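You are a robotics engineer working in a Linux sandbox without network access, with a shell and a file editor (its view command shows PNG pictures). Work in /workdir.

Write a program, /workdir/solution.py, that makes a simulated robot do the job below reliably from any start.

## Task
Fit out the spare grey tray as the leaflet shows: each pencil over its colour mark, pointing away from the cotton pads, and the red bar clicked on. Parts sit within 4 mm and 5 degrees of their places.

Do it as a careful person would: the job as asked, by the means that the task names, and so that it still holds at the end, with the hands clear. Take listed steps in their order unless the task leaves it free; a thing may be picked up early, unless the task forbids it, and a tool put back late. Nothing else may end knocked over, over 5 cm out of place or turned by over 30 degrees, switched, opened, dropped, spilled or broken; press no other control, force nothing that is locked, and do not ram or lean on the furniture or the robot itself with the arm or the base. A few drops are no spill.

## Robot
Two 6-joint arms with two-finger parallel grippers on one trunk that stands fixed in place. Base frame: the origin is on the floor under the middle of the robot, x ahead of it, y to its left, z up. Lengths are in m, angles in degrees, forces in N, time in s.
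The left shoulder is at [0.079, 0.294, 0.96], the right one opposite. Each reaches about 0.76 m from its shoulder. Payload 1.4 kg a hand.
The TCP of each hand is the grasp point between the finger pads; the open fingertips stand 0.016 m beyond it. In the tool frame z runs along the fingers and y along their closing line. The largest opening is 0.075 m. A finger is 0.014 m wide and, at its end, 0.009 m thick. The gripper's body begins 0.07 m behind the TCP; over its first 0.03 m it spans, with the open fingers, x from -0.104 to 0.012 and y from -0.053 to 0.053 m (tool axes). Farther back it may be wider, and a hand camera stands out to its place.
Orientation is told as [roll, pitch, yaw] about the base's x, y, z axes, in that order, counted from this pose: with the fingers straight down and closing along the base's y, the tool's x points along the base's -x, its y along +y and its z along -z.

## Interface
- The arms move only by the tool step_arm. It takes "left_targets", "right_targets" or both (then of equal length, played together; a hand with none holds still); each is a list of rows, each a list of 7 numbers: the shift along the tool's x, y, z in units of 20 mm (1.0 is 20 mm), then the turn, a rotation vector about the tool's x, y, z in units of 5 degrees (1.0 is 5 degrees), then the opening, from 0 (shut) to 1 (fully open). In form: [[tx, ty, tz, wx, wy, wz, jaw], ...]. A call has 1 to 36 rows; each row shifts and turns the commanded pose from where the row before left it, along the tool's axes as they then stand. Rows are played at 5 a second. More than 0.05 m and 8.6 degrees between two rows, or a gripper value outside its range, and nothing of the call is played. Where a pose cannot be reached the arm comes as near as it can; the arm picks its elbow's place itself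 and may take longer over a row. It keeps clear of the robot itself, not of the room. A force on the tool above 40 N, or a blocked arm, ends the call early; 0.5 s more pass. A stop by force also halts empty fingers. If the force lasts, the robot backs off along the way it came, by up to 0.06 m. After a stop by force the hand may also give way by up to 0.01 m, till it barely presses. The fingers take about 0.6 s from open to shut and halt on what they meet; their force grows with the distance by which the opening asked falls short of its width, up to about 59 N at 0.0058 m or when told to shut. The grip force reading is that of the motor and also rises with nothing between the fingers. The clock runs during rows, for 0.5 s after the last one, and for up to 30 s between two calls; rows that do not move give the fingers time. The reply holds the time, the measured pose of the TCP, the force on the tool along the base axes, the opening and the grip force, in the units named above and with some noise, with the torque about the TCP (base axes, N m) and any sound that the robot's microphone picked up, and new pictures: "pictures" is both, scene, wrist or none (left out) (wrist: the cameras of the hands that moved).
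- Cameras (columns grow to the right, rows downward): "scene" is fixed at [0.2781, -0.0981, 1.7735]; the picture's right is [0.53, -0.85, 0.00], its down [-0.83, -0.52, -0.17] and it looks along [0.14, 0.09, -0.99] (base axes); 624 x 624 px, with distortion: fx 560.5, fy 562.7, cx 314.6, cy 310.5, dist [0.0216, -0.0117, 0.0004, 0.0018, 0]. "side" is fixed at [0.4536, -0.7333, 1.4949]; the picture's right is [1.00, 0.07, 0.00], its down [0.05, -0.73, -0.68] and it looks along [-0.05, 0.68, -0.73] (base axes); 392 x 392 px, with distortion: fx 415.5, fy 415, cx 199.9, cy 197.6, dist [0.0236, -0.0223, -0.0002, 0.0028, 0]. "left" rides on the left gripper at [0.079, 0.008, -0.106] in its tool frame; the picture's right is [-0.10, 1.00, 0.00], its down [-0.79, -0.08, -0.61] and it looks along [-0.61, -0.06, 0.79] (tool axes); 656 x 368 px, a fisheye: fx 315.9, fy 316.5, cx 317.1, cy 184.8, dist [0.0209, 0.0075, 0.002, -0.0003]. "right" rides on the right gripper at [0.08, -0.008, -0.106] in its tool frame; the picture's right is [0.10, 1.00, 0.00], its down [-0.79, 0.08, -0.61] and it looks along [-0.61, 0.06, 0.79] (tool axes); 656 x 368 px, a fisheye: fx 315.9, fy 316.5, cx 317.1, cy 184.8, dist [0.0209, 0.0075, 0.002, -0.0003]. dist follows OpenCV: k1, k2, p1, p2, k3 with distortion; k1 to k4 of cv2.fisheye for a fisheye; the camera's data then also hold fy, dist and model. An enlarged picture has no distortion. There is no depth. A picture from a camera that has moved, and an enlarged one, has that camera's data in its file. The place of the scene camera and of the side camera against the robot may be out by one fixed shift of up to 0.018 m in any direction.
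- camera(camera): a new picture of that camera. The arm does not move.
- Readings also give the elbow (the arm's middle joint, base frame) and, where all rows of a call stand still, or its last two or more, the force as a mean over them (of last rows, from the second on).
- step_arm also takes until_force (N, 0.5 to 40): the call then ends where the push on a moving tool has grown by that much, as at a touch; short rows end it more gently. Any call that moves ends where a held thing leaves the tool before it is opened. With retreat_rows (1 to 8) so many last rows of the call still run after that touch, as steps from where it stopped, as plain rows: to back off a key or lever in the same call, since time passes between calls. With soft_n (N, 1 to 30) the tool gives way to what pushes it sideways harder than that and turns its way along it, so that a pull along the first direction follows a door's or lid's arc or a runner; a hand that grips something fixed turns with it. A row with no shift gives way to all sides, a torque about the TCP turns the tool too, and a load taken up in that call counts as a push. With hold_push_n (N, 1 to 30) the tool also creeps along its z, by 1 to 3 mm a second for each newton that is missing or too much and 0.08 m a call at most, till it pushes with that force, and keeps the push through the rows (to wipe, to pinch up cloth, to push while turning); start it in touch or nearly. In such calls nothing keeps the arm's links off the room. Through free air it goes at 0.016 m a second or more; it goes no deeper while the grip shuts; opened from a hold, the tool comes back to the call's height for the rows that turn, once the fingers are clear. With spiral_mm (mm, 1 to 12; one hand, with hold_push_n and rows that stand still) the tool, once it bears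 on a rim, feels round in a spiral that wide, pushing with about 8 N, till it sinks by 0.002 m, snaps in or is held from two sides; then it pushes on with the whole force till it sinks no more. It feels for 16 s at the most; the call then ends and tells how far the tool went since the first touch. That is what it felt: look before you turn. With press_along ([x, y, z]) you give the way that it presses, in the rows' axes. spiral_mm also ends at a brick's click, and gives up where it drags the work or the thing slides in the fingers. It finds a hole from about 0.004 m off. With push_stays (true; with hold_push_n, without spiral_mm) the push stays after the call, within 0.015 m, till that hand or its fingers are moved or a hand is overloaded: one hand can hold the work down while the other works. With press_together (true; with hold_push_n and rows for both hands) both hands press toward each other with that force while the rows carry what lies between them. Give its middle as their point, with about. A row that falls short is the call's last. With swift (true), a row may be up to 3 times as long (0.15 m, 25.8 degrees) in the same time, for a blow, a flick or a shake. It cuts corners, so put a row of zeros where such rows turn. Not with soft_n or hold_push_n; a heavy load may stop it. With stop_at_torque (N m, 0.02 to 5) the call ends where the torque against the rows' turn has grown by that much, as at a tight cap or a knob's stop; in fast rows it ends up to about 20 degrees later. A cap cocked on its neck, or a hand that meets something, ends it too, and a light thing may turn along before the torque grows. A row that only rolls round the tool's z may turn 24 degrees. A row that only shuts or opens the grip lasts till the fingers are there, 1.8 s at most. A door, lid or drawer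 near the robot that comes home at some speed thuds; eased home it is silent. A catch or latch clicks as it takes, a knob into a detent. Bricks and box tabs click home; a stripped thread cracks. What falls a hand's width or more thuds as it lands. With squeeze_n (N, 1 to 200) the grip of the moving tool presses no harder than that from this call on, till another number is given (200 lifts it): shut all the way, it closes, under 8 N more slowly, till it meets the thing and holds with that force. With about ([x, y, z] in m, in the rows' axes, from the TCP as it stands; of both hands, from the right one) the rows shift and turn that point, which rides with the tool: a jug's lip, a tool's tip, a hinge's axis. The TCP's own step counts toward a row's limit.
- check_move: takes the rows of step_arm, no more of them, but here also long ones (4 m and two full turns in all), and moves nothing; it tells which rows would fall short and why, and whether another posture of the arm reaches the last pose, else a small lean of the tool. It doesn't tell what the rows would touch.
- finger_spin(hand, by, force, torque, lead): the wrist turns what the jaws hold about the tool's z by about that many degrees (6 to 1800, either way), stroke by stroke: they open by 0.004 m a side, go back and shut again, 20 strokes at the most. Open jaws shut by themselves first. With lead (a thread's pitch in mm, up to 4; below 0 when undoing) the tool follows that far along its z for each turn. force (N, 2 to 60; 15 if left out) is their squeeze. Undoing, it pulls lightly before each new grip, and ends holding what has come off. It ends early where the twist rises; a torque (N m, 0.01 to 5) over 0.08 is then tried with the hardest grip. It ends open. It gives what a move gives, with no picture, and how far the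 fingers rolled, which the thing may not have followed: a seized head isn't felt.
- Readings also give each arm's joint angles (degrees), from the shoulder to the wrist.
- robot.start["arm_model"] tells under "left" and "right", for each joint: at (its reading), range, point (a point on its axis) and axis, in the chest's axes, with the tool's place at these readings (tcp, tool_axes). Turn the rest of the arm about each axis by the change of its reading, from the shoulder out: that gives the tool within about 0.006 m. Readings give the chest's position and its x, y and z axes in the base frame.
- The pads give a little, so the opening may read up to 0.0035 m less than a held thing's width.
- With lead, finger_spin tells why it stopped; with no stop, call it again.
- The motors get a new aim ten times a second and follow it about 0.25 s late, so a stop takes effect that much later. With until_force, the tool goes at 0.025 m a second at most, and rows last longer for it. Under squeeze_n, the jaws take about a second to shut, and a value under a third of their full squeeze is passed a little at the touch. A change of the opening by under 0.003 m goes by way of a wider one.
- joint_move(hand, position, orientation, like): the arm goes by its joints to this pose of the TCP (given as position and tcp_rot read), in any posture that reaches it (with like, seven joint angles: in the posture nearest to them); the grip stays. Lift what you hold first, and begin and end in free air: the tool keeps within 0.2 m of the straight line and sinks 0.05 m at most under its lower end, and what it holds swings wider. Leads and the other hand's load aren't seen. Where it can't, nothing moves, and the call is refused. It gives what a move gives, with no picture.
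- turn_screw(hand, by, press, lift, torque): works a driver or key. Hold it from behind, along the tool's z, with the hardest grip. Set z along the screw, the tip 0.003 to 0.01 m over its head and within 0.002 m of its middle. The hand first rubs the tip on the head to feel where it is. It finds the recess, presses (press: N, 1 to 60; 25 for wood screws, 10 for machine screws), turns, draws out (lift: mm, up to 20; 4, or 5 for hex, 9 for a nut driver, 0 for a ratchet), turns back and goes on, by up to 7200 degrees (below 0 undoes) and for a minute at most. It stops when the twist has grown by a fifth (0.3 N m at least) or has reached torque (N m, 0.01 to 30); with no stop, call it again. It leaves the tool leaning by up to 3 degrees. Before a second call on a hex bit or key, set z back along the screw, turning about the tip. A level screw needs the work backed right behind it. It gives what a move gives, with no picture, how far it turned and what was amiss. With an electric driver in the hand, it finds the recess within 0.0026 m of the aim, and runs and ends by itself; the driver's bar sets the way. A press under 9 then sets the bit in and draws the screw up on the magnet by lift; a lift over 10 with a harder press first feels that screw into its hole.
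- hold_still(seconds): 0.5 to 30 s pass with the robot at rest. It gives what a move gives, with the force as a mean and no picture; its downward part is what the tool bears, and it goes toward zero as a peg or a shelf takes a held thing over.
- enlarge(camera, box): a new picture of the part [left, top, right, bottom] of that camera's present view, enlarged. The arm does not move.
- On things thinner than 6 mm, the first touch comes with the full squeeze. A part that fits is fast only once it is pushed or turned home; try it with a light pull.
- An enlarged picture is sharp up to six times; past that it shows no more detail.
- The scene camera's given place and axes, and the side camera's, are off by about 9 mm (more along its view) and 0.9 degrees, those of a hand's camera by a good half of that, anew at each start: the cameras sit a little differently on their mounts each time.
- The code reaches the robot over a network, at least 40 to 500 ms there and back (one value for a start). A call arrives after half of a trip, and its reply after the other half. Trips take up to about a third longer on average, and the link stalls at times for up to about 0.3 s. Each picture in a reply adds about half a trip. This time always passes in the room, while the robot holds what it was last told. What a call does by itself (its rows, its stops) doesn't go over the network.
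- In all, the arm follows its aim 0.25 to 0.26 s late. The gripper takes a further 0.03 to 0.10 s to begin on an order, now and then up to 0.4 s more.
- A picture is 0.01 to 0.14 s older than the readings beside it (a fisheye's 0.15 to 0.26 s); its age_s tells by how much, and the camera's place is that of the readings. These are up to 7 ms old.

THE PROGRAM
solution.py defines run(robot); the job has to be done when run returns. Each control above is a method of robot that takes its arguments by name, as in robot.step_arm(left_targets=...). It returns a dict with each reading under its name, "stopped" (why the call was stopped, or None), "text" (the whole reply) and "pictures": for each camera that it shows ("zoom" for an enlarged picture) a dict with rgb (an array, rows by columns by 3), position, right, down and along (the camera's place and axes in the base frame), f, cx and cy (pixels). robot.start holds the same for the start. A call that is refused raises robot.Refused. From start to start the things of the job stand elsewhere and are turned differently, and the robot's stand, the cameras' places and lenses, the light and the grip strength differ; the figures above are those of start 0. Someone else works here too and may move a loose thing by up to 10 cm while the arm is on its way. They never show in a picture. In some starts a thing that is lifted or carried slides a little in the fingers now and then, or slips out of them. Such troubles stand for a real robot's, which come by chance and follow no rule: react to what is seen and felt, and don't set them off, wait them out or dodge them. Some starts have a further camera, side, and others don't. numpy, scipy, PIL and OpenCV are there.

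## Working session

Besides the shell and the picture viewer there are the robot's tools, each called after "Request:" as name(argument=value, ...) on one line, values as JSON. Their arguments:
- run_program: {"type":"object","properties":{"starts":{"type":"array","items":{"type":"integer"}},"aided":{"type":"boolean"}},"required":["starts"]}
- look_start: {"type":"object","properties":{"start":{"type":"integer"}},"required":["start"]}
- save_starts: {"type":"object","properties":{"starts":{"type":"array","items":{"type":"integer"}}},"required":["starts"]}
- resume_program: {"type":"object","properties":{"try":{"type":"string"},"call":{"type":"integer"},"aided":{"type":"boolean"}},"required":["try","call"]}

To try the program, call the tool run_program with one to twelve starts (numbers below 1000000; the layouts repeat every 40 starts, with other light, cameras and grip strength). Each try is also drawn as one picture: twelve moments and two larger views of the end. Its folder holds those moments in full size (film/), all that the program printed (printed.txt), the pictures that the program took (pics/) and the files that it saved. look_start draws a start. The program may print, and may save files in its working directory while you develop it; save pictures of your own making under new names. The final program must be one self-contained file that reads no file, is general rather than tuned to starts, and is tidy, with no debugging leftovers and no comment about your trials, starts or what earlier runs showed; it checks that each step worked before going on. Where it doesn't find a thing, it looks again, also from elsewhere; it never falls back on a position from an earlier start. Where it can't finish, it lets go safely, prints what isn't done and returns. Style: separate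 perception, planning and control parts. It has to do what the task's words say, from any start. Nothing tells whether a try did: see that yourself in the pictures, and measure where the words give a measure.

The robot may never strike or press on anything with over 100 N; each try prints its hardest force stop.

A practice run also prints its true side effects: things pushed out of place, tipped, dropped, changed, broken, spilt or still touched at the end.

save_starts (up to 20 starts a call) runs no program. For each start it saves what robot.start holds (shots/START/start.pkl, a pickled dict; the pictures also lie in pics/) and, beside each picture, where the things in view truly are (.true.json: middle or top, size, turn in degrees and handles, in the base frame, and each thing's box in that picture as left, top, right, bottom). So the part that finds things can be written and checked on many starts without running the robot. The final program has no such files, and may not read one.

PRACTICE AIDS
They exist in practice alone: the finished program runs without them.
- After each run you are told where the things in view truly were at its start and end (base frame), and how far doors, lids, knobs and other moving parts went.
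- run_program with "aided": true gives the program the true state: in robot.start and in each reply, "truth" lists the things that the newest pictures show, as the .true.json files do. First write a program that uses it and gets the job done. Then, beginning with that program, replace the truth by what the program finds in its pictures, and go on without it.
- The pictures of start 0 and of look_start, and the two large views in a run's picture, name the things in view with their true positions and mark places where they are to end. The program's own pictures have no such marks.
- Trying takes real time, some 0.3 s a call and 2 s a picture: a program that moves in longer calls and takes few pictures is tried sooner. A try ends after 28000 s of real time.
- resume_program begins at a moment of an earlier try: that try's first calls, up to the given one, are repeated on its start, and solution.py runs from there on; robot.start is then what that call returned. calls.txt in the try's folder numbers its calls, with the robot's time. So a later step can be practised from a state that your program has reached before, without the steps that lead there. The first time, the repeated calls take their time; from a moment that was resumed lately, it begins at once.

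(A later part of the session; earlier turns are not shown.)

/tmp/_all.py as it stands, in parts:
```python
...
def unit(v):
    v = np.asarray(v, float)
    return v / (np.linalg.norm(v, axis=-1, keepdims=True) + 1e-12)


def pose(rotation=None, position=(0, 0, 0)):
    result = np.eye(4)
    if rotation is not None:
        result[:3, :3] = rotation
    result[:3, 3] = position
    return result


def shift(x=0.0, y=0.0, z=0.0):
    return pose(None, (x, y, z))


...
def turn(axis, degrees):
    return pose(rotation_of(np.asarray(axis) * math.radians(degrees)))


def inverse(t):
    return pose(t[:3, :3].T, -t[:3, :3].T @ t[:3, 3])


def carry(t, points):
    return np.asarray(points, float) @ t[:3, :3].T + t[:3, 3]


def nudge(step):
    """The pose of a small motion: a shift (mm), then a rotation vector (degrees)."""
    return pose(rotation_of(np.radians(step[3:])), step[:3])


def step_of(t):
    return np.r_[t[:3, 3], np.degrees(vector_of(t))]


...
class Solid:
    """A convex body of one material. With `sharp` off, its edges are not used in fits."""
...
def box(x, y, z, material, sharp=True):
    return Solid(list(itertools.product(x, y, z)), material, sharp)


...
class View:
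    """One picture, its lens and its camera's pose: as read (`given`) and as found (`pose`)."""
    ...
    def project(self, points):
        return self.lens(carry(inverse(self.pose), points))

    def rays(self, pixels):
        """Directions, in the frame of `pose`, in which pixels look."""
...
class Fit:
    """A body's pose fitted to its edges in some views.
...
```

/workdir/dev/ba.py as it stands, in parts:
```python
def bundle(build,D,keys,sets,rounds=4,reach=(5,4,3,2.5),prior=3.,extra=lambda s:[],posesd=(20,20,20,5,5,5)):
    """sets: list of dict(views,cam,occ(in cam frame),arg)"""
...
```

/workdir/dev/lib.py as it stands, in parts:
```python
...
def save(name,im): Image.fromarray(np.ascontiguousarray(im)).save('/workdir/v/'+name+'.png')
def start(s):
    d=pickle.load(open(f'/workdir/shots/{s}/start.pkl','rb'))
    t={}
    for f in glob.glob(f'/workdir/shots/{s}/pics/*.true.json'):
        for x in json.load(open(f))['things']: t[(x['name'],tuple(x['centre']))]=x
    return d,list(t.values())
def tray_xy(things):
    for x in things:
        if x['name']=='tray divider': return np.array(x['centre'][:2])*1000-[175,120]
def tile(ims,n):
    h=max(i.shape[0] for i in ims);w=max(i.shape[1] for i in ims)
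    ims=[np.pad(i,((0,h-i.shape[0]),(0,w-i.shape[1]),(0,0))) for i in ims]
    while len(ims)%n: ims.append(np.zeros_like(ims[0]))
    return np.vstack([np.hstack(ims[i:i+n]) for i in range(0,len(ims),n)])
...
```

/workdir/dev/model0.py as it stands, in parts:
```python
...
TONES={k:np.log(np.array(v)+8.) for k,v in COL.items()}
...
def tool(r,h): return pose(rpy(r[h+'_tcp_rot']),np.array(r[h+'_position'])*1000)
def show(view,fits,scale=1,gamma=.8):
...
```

View /workdir/v/a.png

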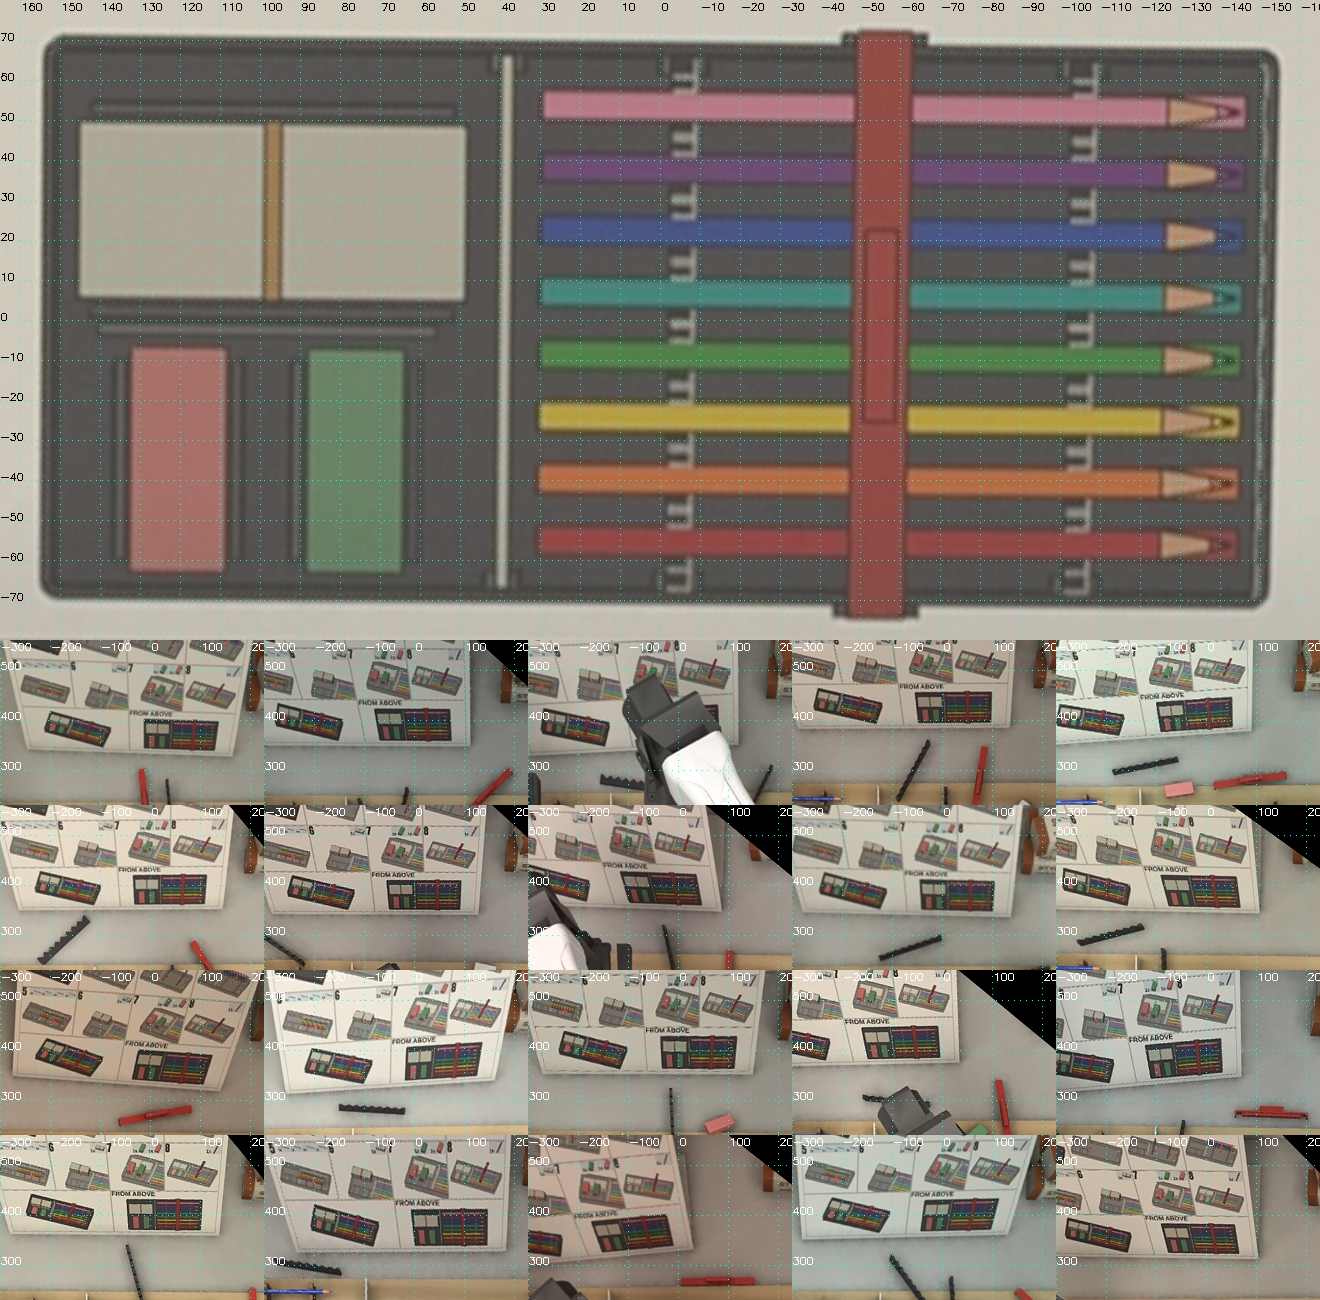

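```bash
cd /workdir; cat > dev/t7.py <<'E'
exec(open('/workdir/dev/lib.py').read()); exec(open('/workdir/dev/model0.py').read()); exec(open('/workdir/dev/ba.py').read())
st,log=pickle.load(open('runs/006_start0/log.pkl','rb'))
# nominal mounts
for h in('left','right'):
    M=[]
    for k in range(20):
        d,t=start(k); M.append(step_of(inverse(tool(d,h))@View(d['pictures'][h]).given))
    print(h,np.mean(M,0),np.std(M,0),[ (round(start(k)[0]['pictures'][h]['f']),round(start(k)[0]['pictures'][h]['cx'])) for k in range(4)])
F=[(r,View(log[i+1][4]['pictures']['zoom'])) for i,(tag,h,p,R,r) in enumerate(log) if tag=='f']
picks=dict(tip=[(228,321),(270,318),(306,315)],kink=[(205,356),(248,355),(288,356)],ou=[(88,476),(152,472),(208,470)],bo=[(73,505),(142,501),(200,499)],bn=[(146,503),(216,499),(281,497)])
for k,ps in picks.items():
    def res(P):
        o=[]
        for (r,v),p in zip(F,ps):
            v.pose=inverse(tool(r,'left'))@v.given
            o+=list(v.project(np.array([P[0],-P[1]-r['left_opening']*500,P[2]]))-p)
        return o
    s=least_squares(res,[0,0,0.]); print(k,s.x,s.fun)
# side view by the other hand
for i,(tag,h,p,R,r) in enumerate(log):
    if tag=='oz': last=(log[i-1][4],View(r['pictures']['zoom']))
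r,v=last; v.pose=inverse(tool(r,'left'))@v.given
for p in [(905-656,1012-656),(943-656,1018-656),(745-656,1140-656),(680-656,1190-656),(905-656,1305-656)]:
    d=v.rays(np.array([p],float))[0]; print(p,v.pose[:3,3]+d*(-42-v.pose[1,3])/d[1])
E
python3 dev/t7.py
```

```text
left [  79.46    7.57 -106.15  -28.43  -31.36   91.78] [0.97 0.99 0.33 0.07 0.07 0.06] [(316, 317), (316, 317), (316, 317), (316, 317)]
right [  79.23   -7.79 -104.9   -30.57  -27.72   81.12] [1.01 0.69 1.31 0.08 0.06 0.06] [(316, 317), (316, 317), (316, 317), (316, 317)]
tip [-3.73  3.95 13.56] [-0.15  0.05  0.33 -0.11 -0.18  0.06]
kink [-9.92 11.72 -2.61] [-0.45  2.65  1.45  0.58 -1.   -3.19]
ou [ -2.88  27.95 -55.6 ] [-0.33 -0.11  0.73  0.56 -0.4  -0.44]
bo [ -3.61  28.15 -63.04] [ 0.05 -0.25 -0.11  0.57  0.06 -0.33]
bn [ -1.19   7.2  -64.72] [-0.96 -0.06  2.09  0.55 -1.13 -0.49]
(249, 356) [-10.38 -42.    25.59]
(287, 362) [  0.19 -42.    24.77]
(89, 484) [-50.03 -42.   -11.8 ]
(24, 534) [-65.53 -42.   -25.86]
(249, 649) [ -3.82 -42.   -51.61]
```

```bash
cd /workdir; cat > dev/t8.py <<'E'
exec(open('/workdir/dev/lib.py').read()); exec(open('/workdir/dev/model0.py').read()); exec(open('/workdir/dev/ba.py').read())
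TONES['light']=np.log(np.array([150,140,115.])+8)
FD=dict(z0=14,a0=-3,b0=-12,t0=3.,z1=0,a1=-3,b1=-23,t1=7.5,z2=-55,a2=-3,t2=28,z3=-62,b3=-68,t3=28,zm=-30,tm=19)
def fingers(d,op):
    g=type('G',(),d); S=[]
    for s in(-1,1):
        def P(x,y,z): return (x,s*(op/2+y),z)
        S.append(Solid([P(g.a0,0,g.z0),P(g.b0,0,g.z0),P(g.a0,g.t0,g.z0),P(g.b0,g.t0,g.z0),P(g.a1,0,g.z1),P(g.b1,0,g.z1),P(g.a1,g.t1,g.z1),P(g.b1,g.t1*.5,g.z1)],'finger'))
        S.append(Solid([P(g.a1,0,g.z1),P(g.b1,0,g.z1),P(g.a1,g.t1,g.z1),P(g.b1,g.t1*.5,g.z1),P(g.a2,0,g.z2),P(g.a2,g.t2,g.z2),P(g.b3,0,g.z2),P(g.b3,10,g.z2)],'finger'))
    S.append(box((-104,5),(-80,80),(-110,-52),UNKNOWN,False))
    S.append(box((-3000,3000),(-3000,3000),(300,310),'light',False)); S.append(box((-310,-300),(-3000,3000),(-3000,3000),'light',False))
    return S
st,log=pickle.load(open('runs/006_start0/log.pkl','rb'))
sets=[]
for i,(tag,h,p,R,r) in enumerate(log):
    if tag=='f':
        vs=[View(log[i+k][4]['pictures']['zoom']) for k in(1,2)]
        sets.append(dict(views=vs,cam=inverse(tool(r,'left'))@vs[0].given,occ=[],arg=(r['left_opening']*1000,)))
keys=['z0','a0','b0','t0','z1','a1','b1','t1','a2','t2','b3']
# shared camera: alternate
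for it in range(3):
    FD=bundle(fingers,FD,keys,sets,3,(10,6,4) if it==0 else (3,3,2.5),prior=4,posesd=[1e-3]*6)
    fs=[]
    for s in sets:
        for v in s['views']: v.pose=s['cam']
        f=Fit(s['views'],fingers(FD,*s['arg'])[:4],np.eye(4),np.diag([1e-3,3,1e-3,.6,1e-3,.6]),fingers(FD,*s['arg'])[4:],4); fs.append(f); print(step_of(f.pose),f.share)
    m=nudge(np.mean([step_of(f.pose) for f in fs],0))
    ims=[show(s['views'][k],[f]) for k in(0,1) for s,f in zip(sets,fs)]
    for s in sets: s['cam']=inverse(m)@s['cam']
save('a',tile([i[250:] if k<3 else i[150:556] for k,i in enumerate(ims)],3))
M={'left':[],'right':[]}
for k in list(range(20))+list(range(40,60)):
    d,t=start(k)
    for h in M:
        v=View(d['pictures'][h]); v.pose=inverse(tool(d,h))@v.given; S=fingers(FD,d[h+'_opening']*1000)
        f=Fit([v],S[:4],np.eye(4),np.diag([4,4,4,1,1,1]),S[4:],20)
        if f.share>.75: M[h].append(step_of(f.pose))
for h in M: print(h,len(M[h]),np.mean(M[h],0),np.std(M[h],0))
print(np.sqrt(np.diag(f.covariance)))
pickle.dump(FD,open('/tmp/FD.pkl','wb'))
E
python3 dev/t8.py | grep -v round
```

```text
z0=13.22(0.92), a0=-3.25(0.64), b0=-7.72(0.85), t0=5.33(0.30), z1=-12.25(0.86), a1=-4.32(0.56), b1=-25.38(0.71), t1=10.90(0.36), a2=-5.16(0.96), t2=29.60(0.71), b3=-61.79(2.79)
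[-0.   -0.08 -0.    0.13  0.   -0.09] 0.36401673640167365
[-0.    0.04 -0.   -0.05 -0.    0.03] 0.23684210526315788
[-0.   -0.01 -0.   -0.05  0.   -0.1 ] 0.25588235294117645
z0=13.99(0.56), a0=-3.48(0.38), b0=-5.78(0.79), t0=5.73(0.17), z1=-12.39(0.50), a1=-3.98(0.36), b1=-24.90(0.43), t1=10.91(0.18), a2=-3.57(0.71), t2=28.76(0.54), b3=-54.13(1.41)
[0.   0.04 0.   0.01 0.   0.09] 0.40082644628099173
[ 0.    0.06  0.   -0.04  0.    0.02] 0.2645161290322581
[-0.   -0.05 -0.   -0.02  0.   -0.15] 0.28695652173913044
z0=14.05(0.55), a0=-3.48(0.37), b0=-4.36(0.74), t0=5.79(0.16), z1=-12.38(0.50), a1=-3.96(0.36), b1=-24.91(0.41), t1=10.93(0.18), a2=-3.33(0.66), t2=28.60(0.51), b3=-52.86(1.16)
[0.   0.03 0.   0.02 0.   0.08] 0.43333333333333335
[ 0.    0.06  0.   -0.03  0.    0.02] 0.2662337662337662
[-0.   -0.05 -0.   -0.02  0.   -0.16] 0.28695652173913044
left 28 [ 5.49  0.92  6.74 -0.02  0.39  0.39] [4.31 2.62 4.38 0.3  0.2  0.25]
right 27 [ 5.1  -1.31  7.64  0.14  0.39 -0.39] [4.09 3.37 4.08 0.24 0.24 0.27]
[0.35 0.45 0.69 0.52 0.5  0.77]
```

View /workdir/v/a.png

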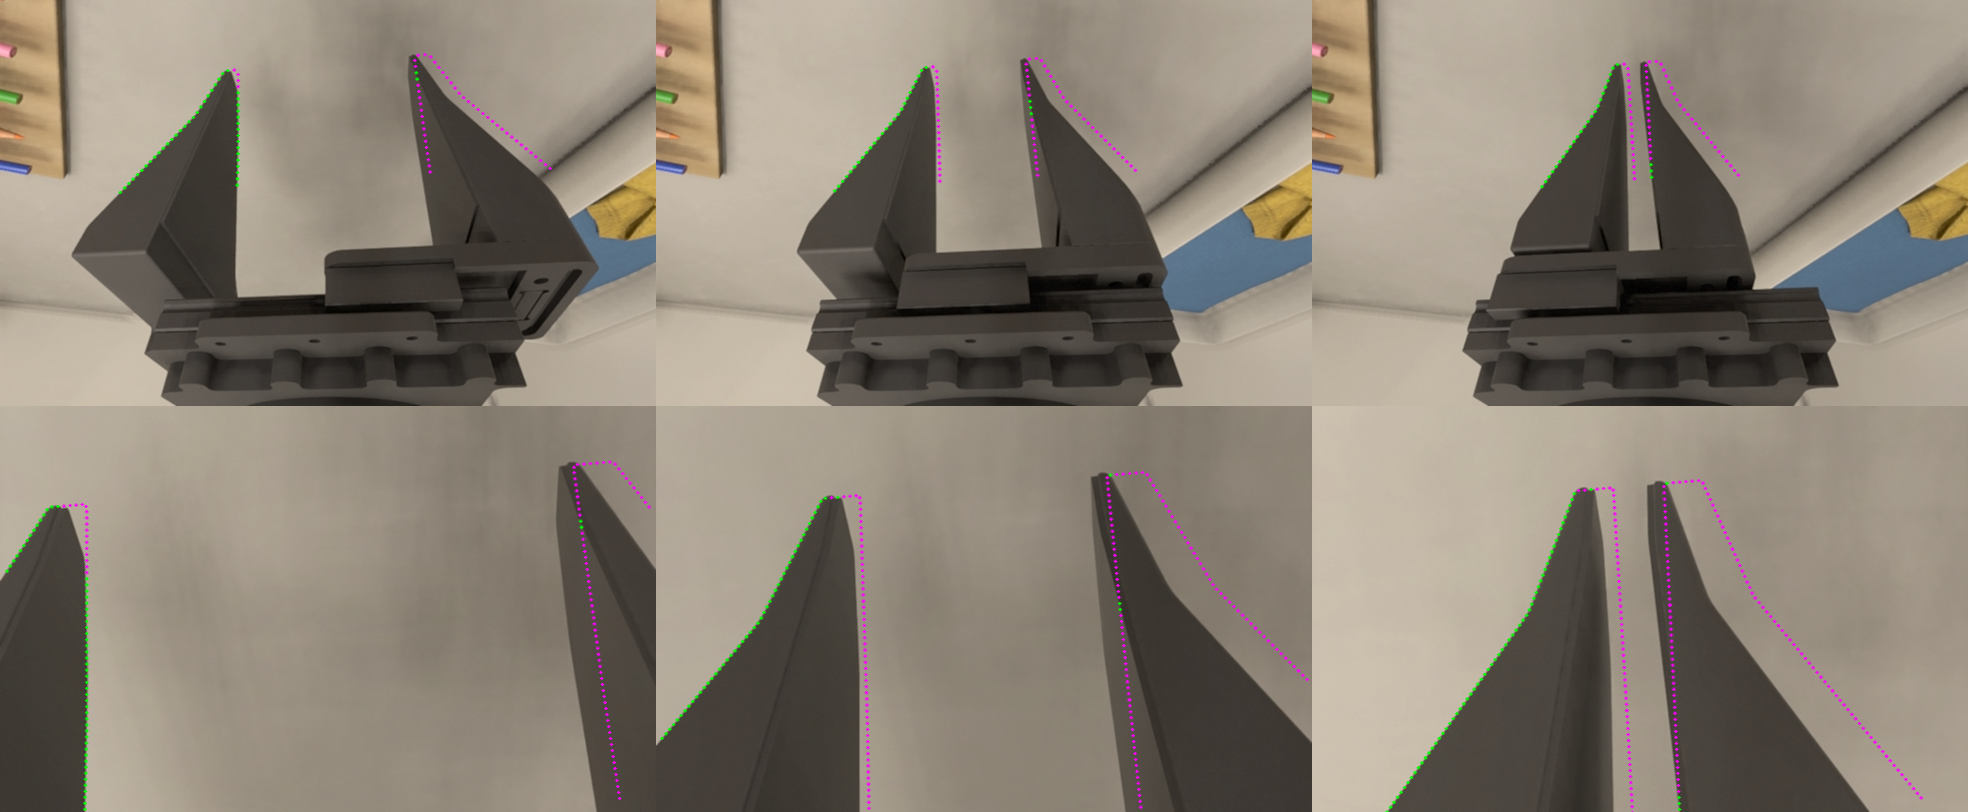

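```bash
cd /workdir; sed -i "s/cam=inverse(tool(r,'left'))@vs\[0\].given/cam=shift(0,2.3,0)@inverse(tool(r,'left'))@vs[0].given/; s/t0=3.,z1=0,a1=-3,b1=-23,t1=7.5/t0=2.5,z1=-8,a1=-3,b1=-27,t1=7/; s/t2=28,z3/t2=26,z3/; s/(10,6,4) if it==0/(14,8,5) if it<2/; s/for it in range(3)/for it in range(5)/; s/fingers(FD,\*s\['arg'\])\[4:\],4)/fingers(FD,*s['arg'])[4:],8)/; s/(-110,-52),UNKNOWN/(-110,-57),UNKNOWN/" dev/t8.py; python3 dev/t8.py | grep -v round | tail -8
```

```text
[ 0.   -0.03  0.    0.11  0.    0.34] 0.7303664921465969
z0=13.20(0.13), a0=-2.75(0.12), b0=-13.88(0.29), t0=2.99(0.07), z1=-13.58(0.29), a1=-2.85(0.17), b1=-34.96(0.32), t1=7.86(0.09), a2=-2.35(0.23), t2=25.01(0.15), b3=-55.30(1.56)
[ 0.   -0.04  0.   -0.06 -0.   -0.25] 0.8198529411764706
[-0.    0.02 -0.   -0.04  0.   -0.08] 0.8541666666666666
[ 0.   -0.03  0.    0.1   0.    0.28] 0.7232375979112271
left 35 [ 8.63 -0.25  1.49 -0.07  0.19 -0.12] [4.3  2.8  4.86 0.33 0.26 0.2 ]
right 34 [ 8.93 -0.67  2.69  0.1   0.27  0.16] [4.13 3.83 4.77 0.25 0.33 0.21]
[0.29 0.4  0.56 0.39 0.39 0.66]
```

View /workdir/v/a.png

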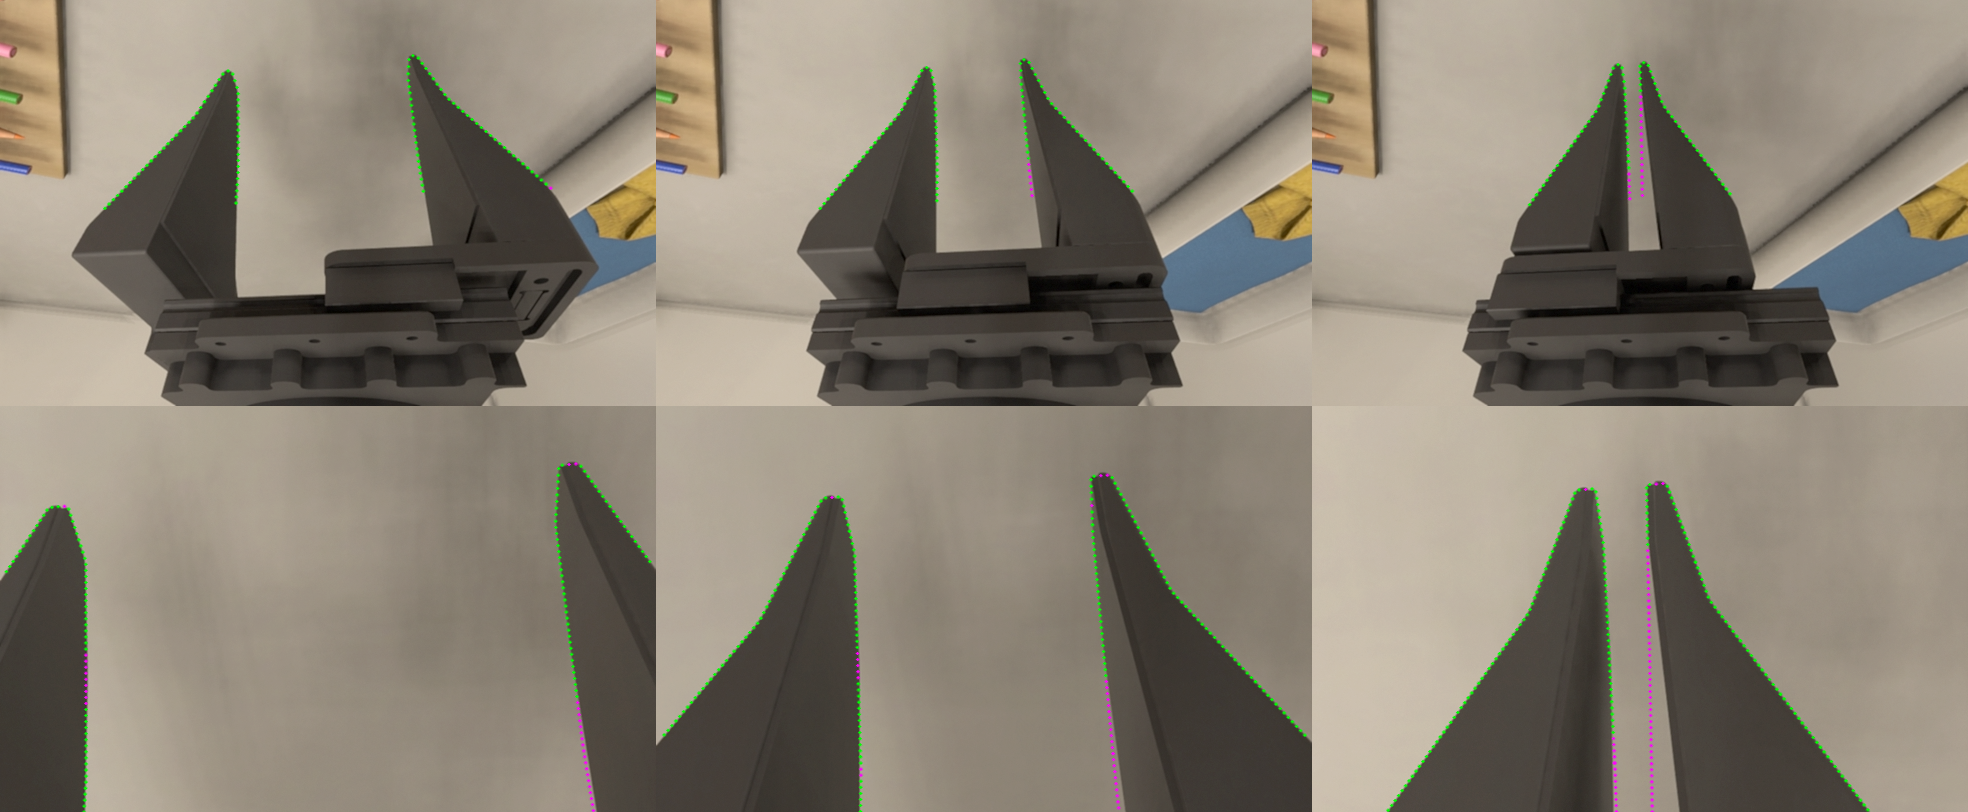

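```bash
cd /workdir; python3 - <<'E'
s=open('dev/t8.py').read()
s=s.replace("FD=dict(z0=14,a0=-3,b0=-12,t0=2.5,z1=-8,a1=-3,b1=-27,t1=7,z2=-55,a2=-3,t2=26,z3=-62,b3=-68,t3=28,zm=-30,tm=19)","FD=dict(z0=16,a0=5.6,b0=-5.5,t0=3,z1=-11,a1=5.5,b1=-24,t1=7.9,z2=-50,a2=6,t2=24,b3=-52,i1=.7,i2=2.,i0=0,k1=.7,k2=2)")
s=s.replace("P(g.a0,0,g.z0),P(g.b0,0,g.z0)","P(g.a0,g.i0,g.z0),P(g.b0,g.i0,g.z0)").replace("P(g.a1,0,g.z1),P(g.b1,0,g.z1)","P(g.a1,g.i1,g.z1),P(g.b1,g.i1,g.z1)").replace("P(g.a2,0,g.z2)","P(g.a2,g.i2,g.z2)").replace("P(g.b3,0,g.z2)","P(g.b3,g.i2,g.z2)")
s=s.replace("shift(0,2.3,0)","shift(8.5,2.6,2.5)").replace("'t2','b3']","'t2','b3','i0','i1','i2']").replace("box((-104,5),(-80,80),(-110,-57)","box((-104,14),(-80,80),(-110,-54)").replace("S[4:],20)","S[4:],35)").replace("(14,8,5) if it<2","(6,5,4) if it<2")
open('dev/t8.py','w').write(s)
E
python3 dev/t8.py | grep -v round | tail -7
python3 - <<'E'
exec(open('/workdir/dev/lib.py').read())
# leaflet slope from two cameras in start 0: top-left / bottom-left / bottom-right / top-right corners
d,t=start(0); O=np.r_[tray_xy(t),748.]
v=View(d['pictures']['scene']); v.pose=pickle.load(open('/tmp/p0.pkl','rb'))
px=np.array([(379,-12),(322,157),(503,265),(611,139)],float)
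r=v.rays(px); e=v.pose[:3,3]
bl,br=[e+r[i]*(-8-e[2])/r[i,2] for i in(1,2)]; print(bl,br)
u=unit(br-bl); tr=e+r[3]*((br-e)@u)/(r[3]@u); print(tr, tr-br)
E
```

```text
z0=16.05(0.18), a0=5.65(0.14), b0=-7.39(0.36), t0=2.95(0.07), z1=-11.10(0.25), a1=5.51(0.14), b1=-29.39(0.35), t1=7.92(0.08), a2=6.07(0.19), t2=23.97(0.12), b3=-66.61(2.46), i0=0.11(0.04), i1=0.78(0.05), i2=4.19(0.48)
[ 0.    0.02 -0.   -0.02 -0.   -0.01] 0.9407407407407408
[-0.    0.01 -0.   -0.05  0.   -0.1 ] 0.9255952380952381
[ 0.   -0.04  0.    0.02 -0.    0.04] 0.9504643962848297
left 40 [ 1.   -0.7  -1.27  0.06  0.17 -0.03] [4.6  3.5  4.85 0.32 0.26 0.22]
right 39 [ 1.13 -0.41  0.05  0.03  0.31  0.06] [4.85 3.87 6.18 0.26 0.35 0.26]
[0.29 0.31 0.63 0.34 0.37 0.59]
[353.82 253.53  -8.  ] [ 351.74 -157.3    -8.  ]
[ 492.66 -158.02  261.16] [140.92  -0.71 269.16]
```

```bash
cd /workdir; cat > dev/t9.py <<'E'
exec(open('/workdir/dev/lib.py').read()); exec(open('/workdir/dev/model0.py').read())
for k in (0,7):
  d,t=start(k)
  for h in('left','right'):
    m=d['arm_model'][h]; J=[0,1,3,4,5,6]
    at=np.array(m['at'])[J]; P=np.array(m['point'])[J]*1000; A=unit(np.array(m['axis'])[J]); T=pose(np.array(m['tool_axes']).T,np.array(m['tcp'])*1000)
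    G=np.eye(4); out=[]
    for i,z in enumerate([0,0,90,0,90,0]):
        out.append((carry(G,P[i]),G[:3,:3]@A[i]))
        G=G@shift(*P[i])@turn(A[i],z-at[i])@shift(*-P[i])
    print(h,[(p.round(1).tolist(),a.round(3).tolist()) for p,a in out],(G@T).round(3)[:3].tolist())
E
python3 dev/t9.py
```

```text
left [([60.0, 300.0, -40.9], [0.0, 0.0, -1.0]), ([80.0, 300.0, 0.0], [-0.0, 1.0, 0.0]), ([80.0, 300.0, 264.0], [-0.0, 1.0, -0.0]), ([325.0, 300.0, 324.0], [-0.0, 1.0, -0.0]), ([399.1, 300.0, 363.5], [0.0, 0.0, 1.0]), ([434.3, 300.0, 324.0], [-1.0, -0.0, 0.0])] [[-0.0, -0.0, 1.0, 565.299], [-0.0, 1.0, 0.0, 300.071], [-1.0, -0.0, -0.0, 279.983]]
right [([60.0, -300.0, -40.9], [0.0, 0.0, 1.0]), ([79.9, -300.0, 0.0], [-0.0, 1.0, 0.0]), ([80.0, -300.0, 264.0], [-0.0, 1.0, -0.0]), ([325.0, -300.0, 324.0], [-0.0, 1.0, -0.0]), ([398.9, -299.9, 363.5], [0.0, 0.0, -1.0]), ([434.2, -300.0, 324.0], [1.0, 0.0, -0.0])] [[0.0, 0.0, 1.0, 565.234], [-0.0, 1.0, 0.0, -299.954], [-1.0, 0.0, -0.0, 279.99]]
left [([60.0, 300.0, -40.9], [0.0, 0.0, -1.0]), ([80.0, 300.0, 0.0], [0.0, 1.0, 0.0]), ([80.0, 300.0, 264.0], [0.0, 1.0, -0.0]), ([325.0, 299.9, 324.1], [0.0, 1.0, 0.0]), ([399.1, 300.0, 363.5], [-0.0, 0.0, 1.0]), ([434.3, 300.0, 324.0], [-1.0, -0.0, -0.0])] [[0.0, -0.0, 1.0, 565.313], [-0.0, 1.0, 0.0, 299.942], [-1.0, -0.0, 0.0, 280.032]]
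right [([60.0, -300.0, -40.9], [0.0, 0.0, 1.0]), ([80.0, -299.9, 0.0], [-0.0, 1.0, 0.0]), ([80.0, -300.0, 264.0], [-0.0, 1.0, 0.0]), ([325.0, -299.9, 324.0], [-0.0, 1.0, 0.0]), ([399.0, -300.0, 363.6], [0.0, 0.0, -1.0]), ([434.3, -300.0, 324.0], [1.0, 0.0, -0.0])] [[-0.0, -0.0, 1.0, 565.269], [-0.0, 1.0, 0.0, -299.968], [-1.0, -0.0, -0.0, 280.004]]
```

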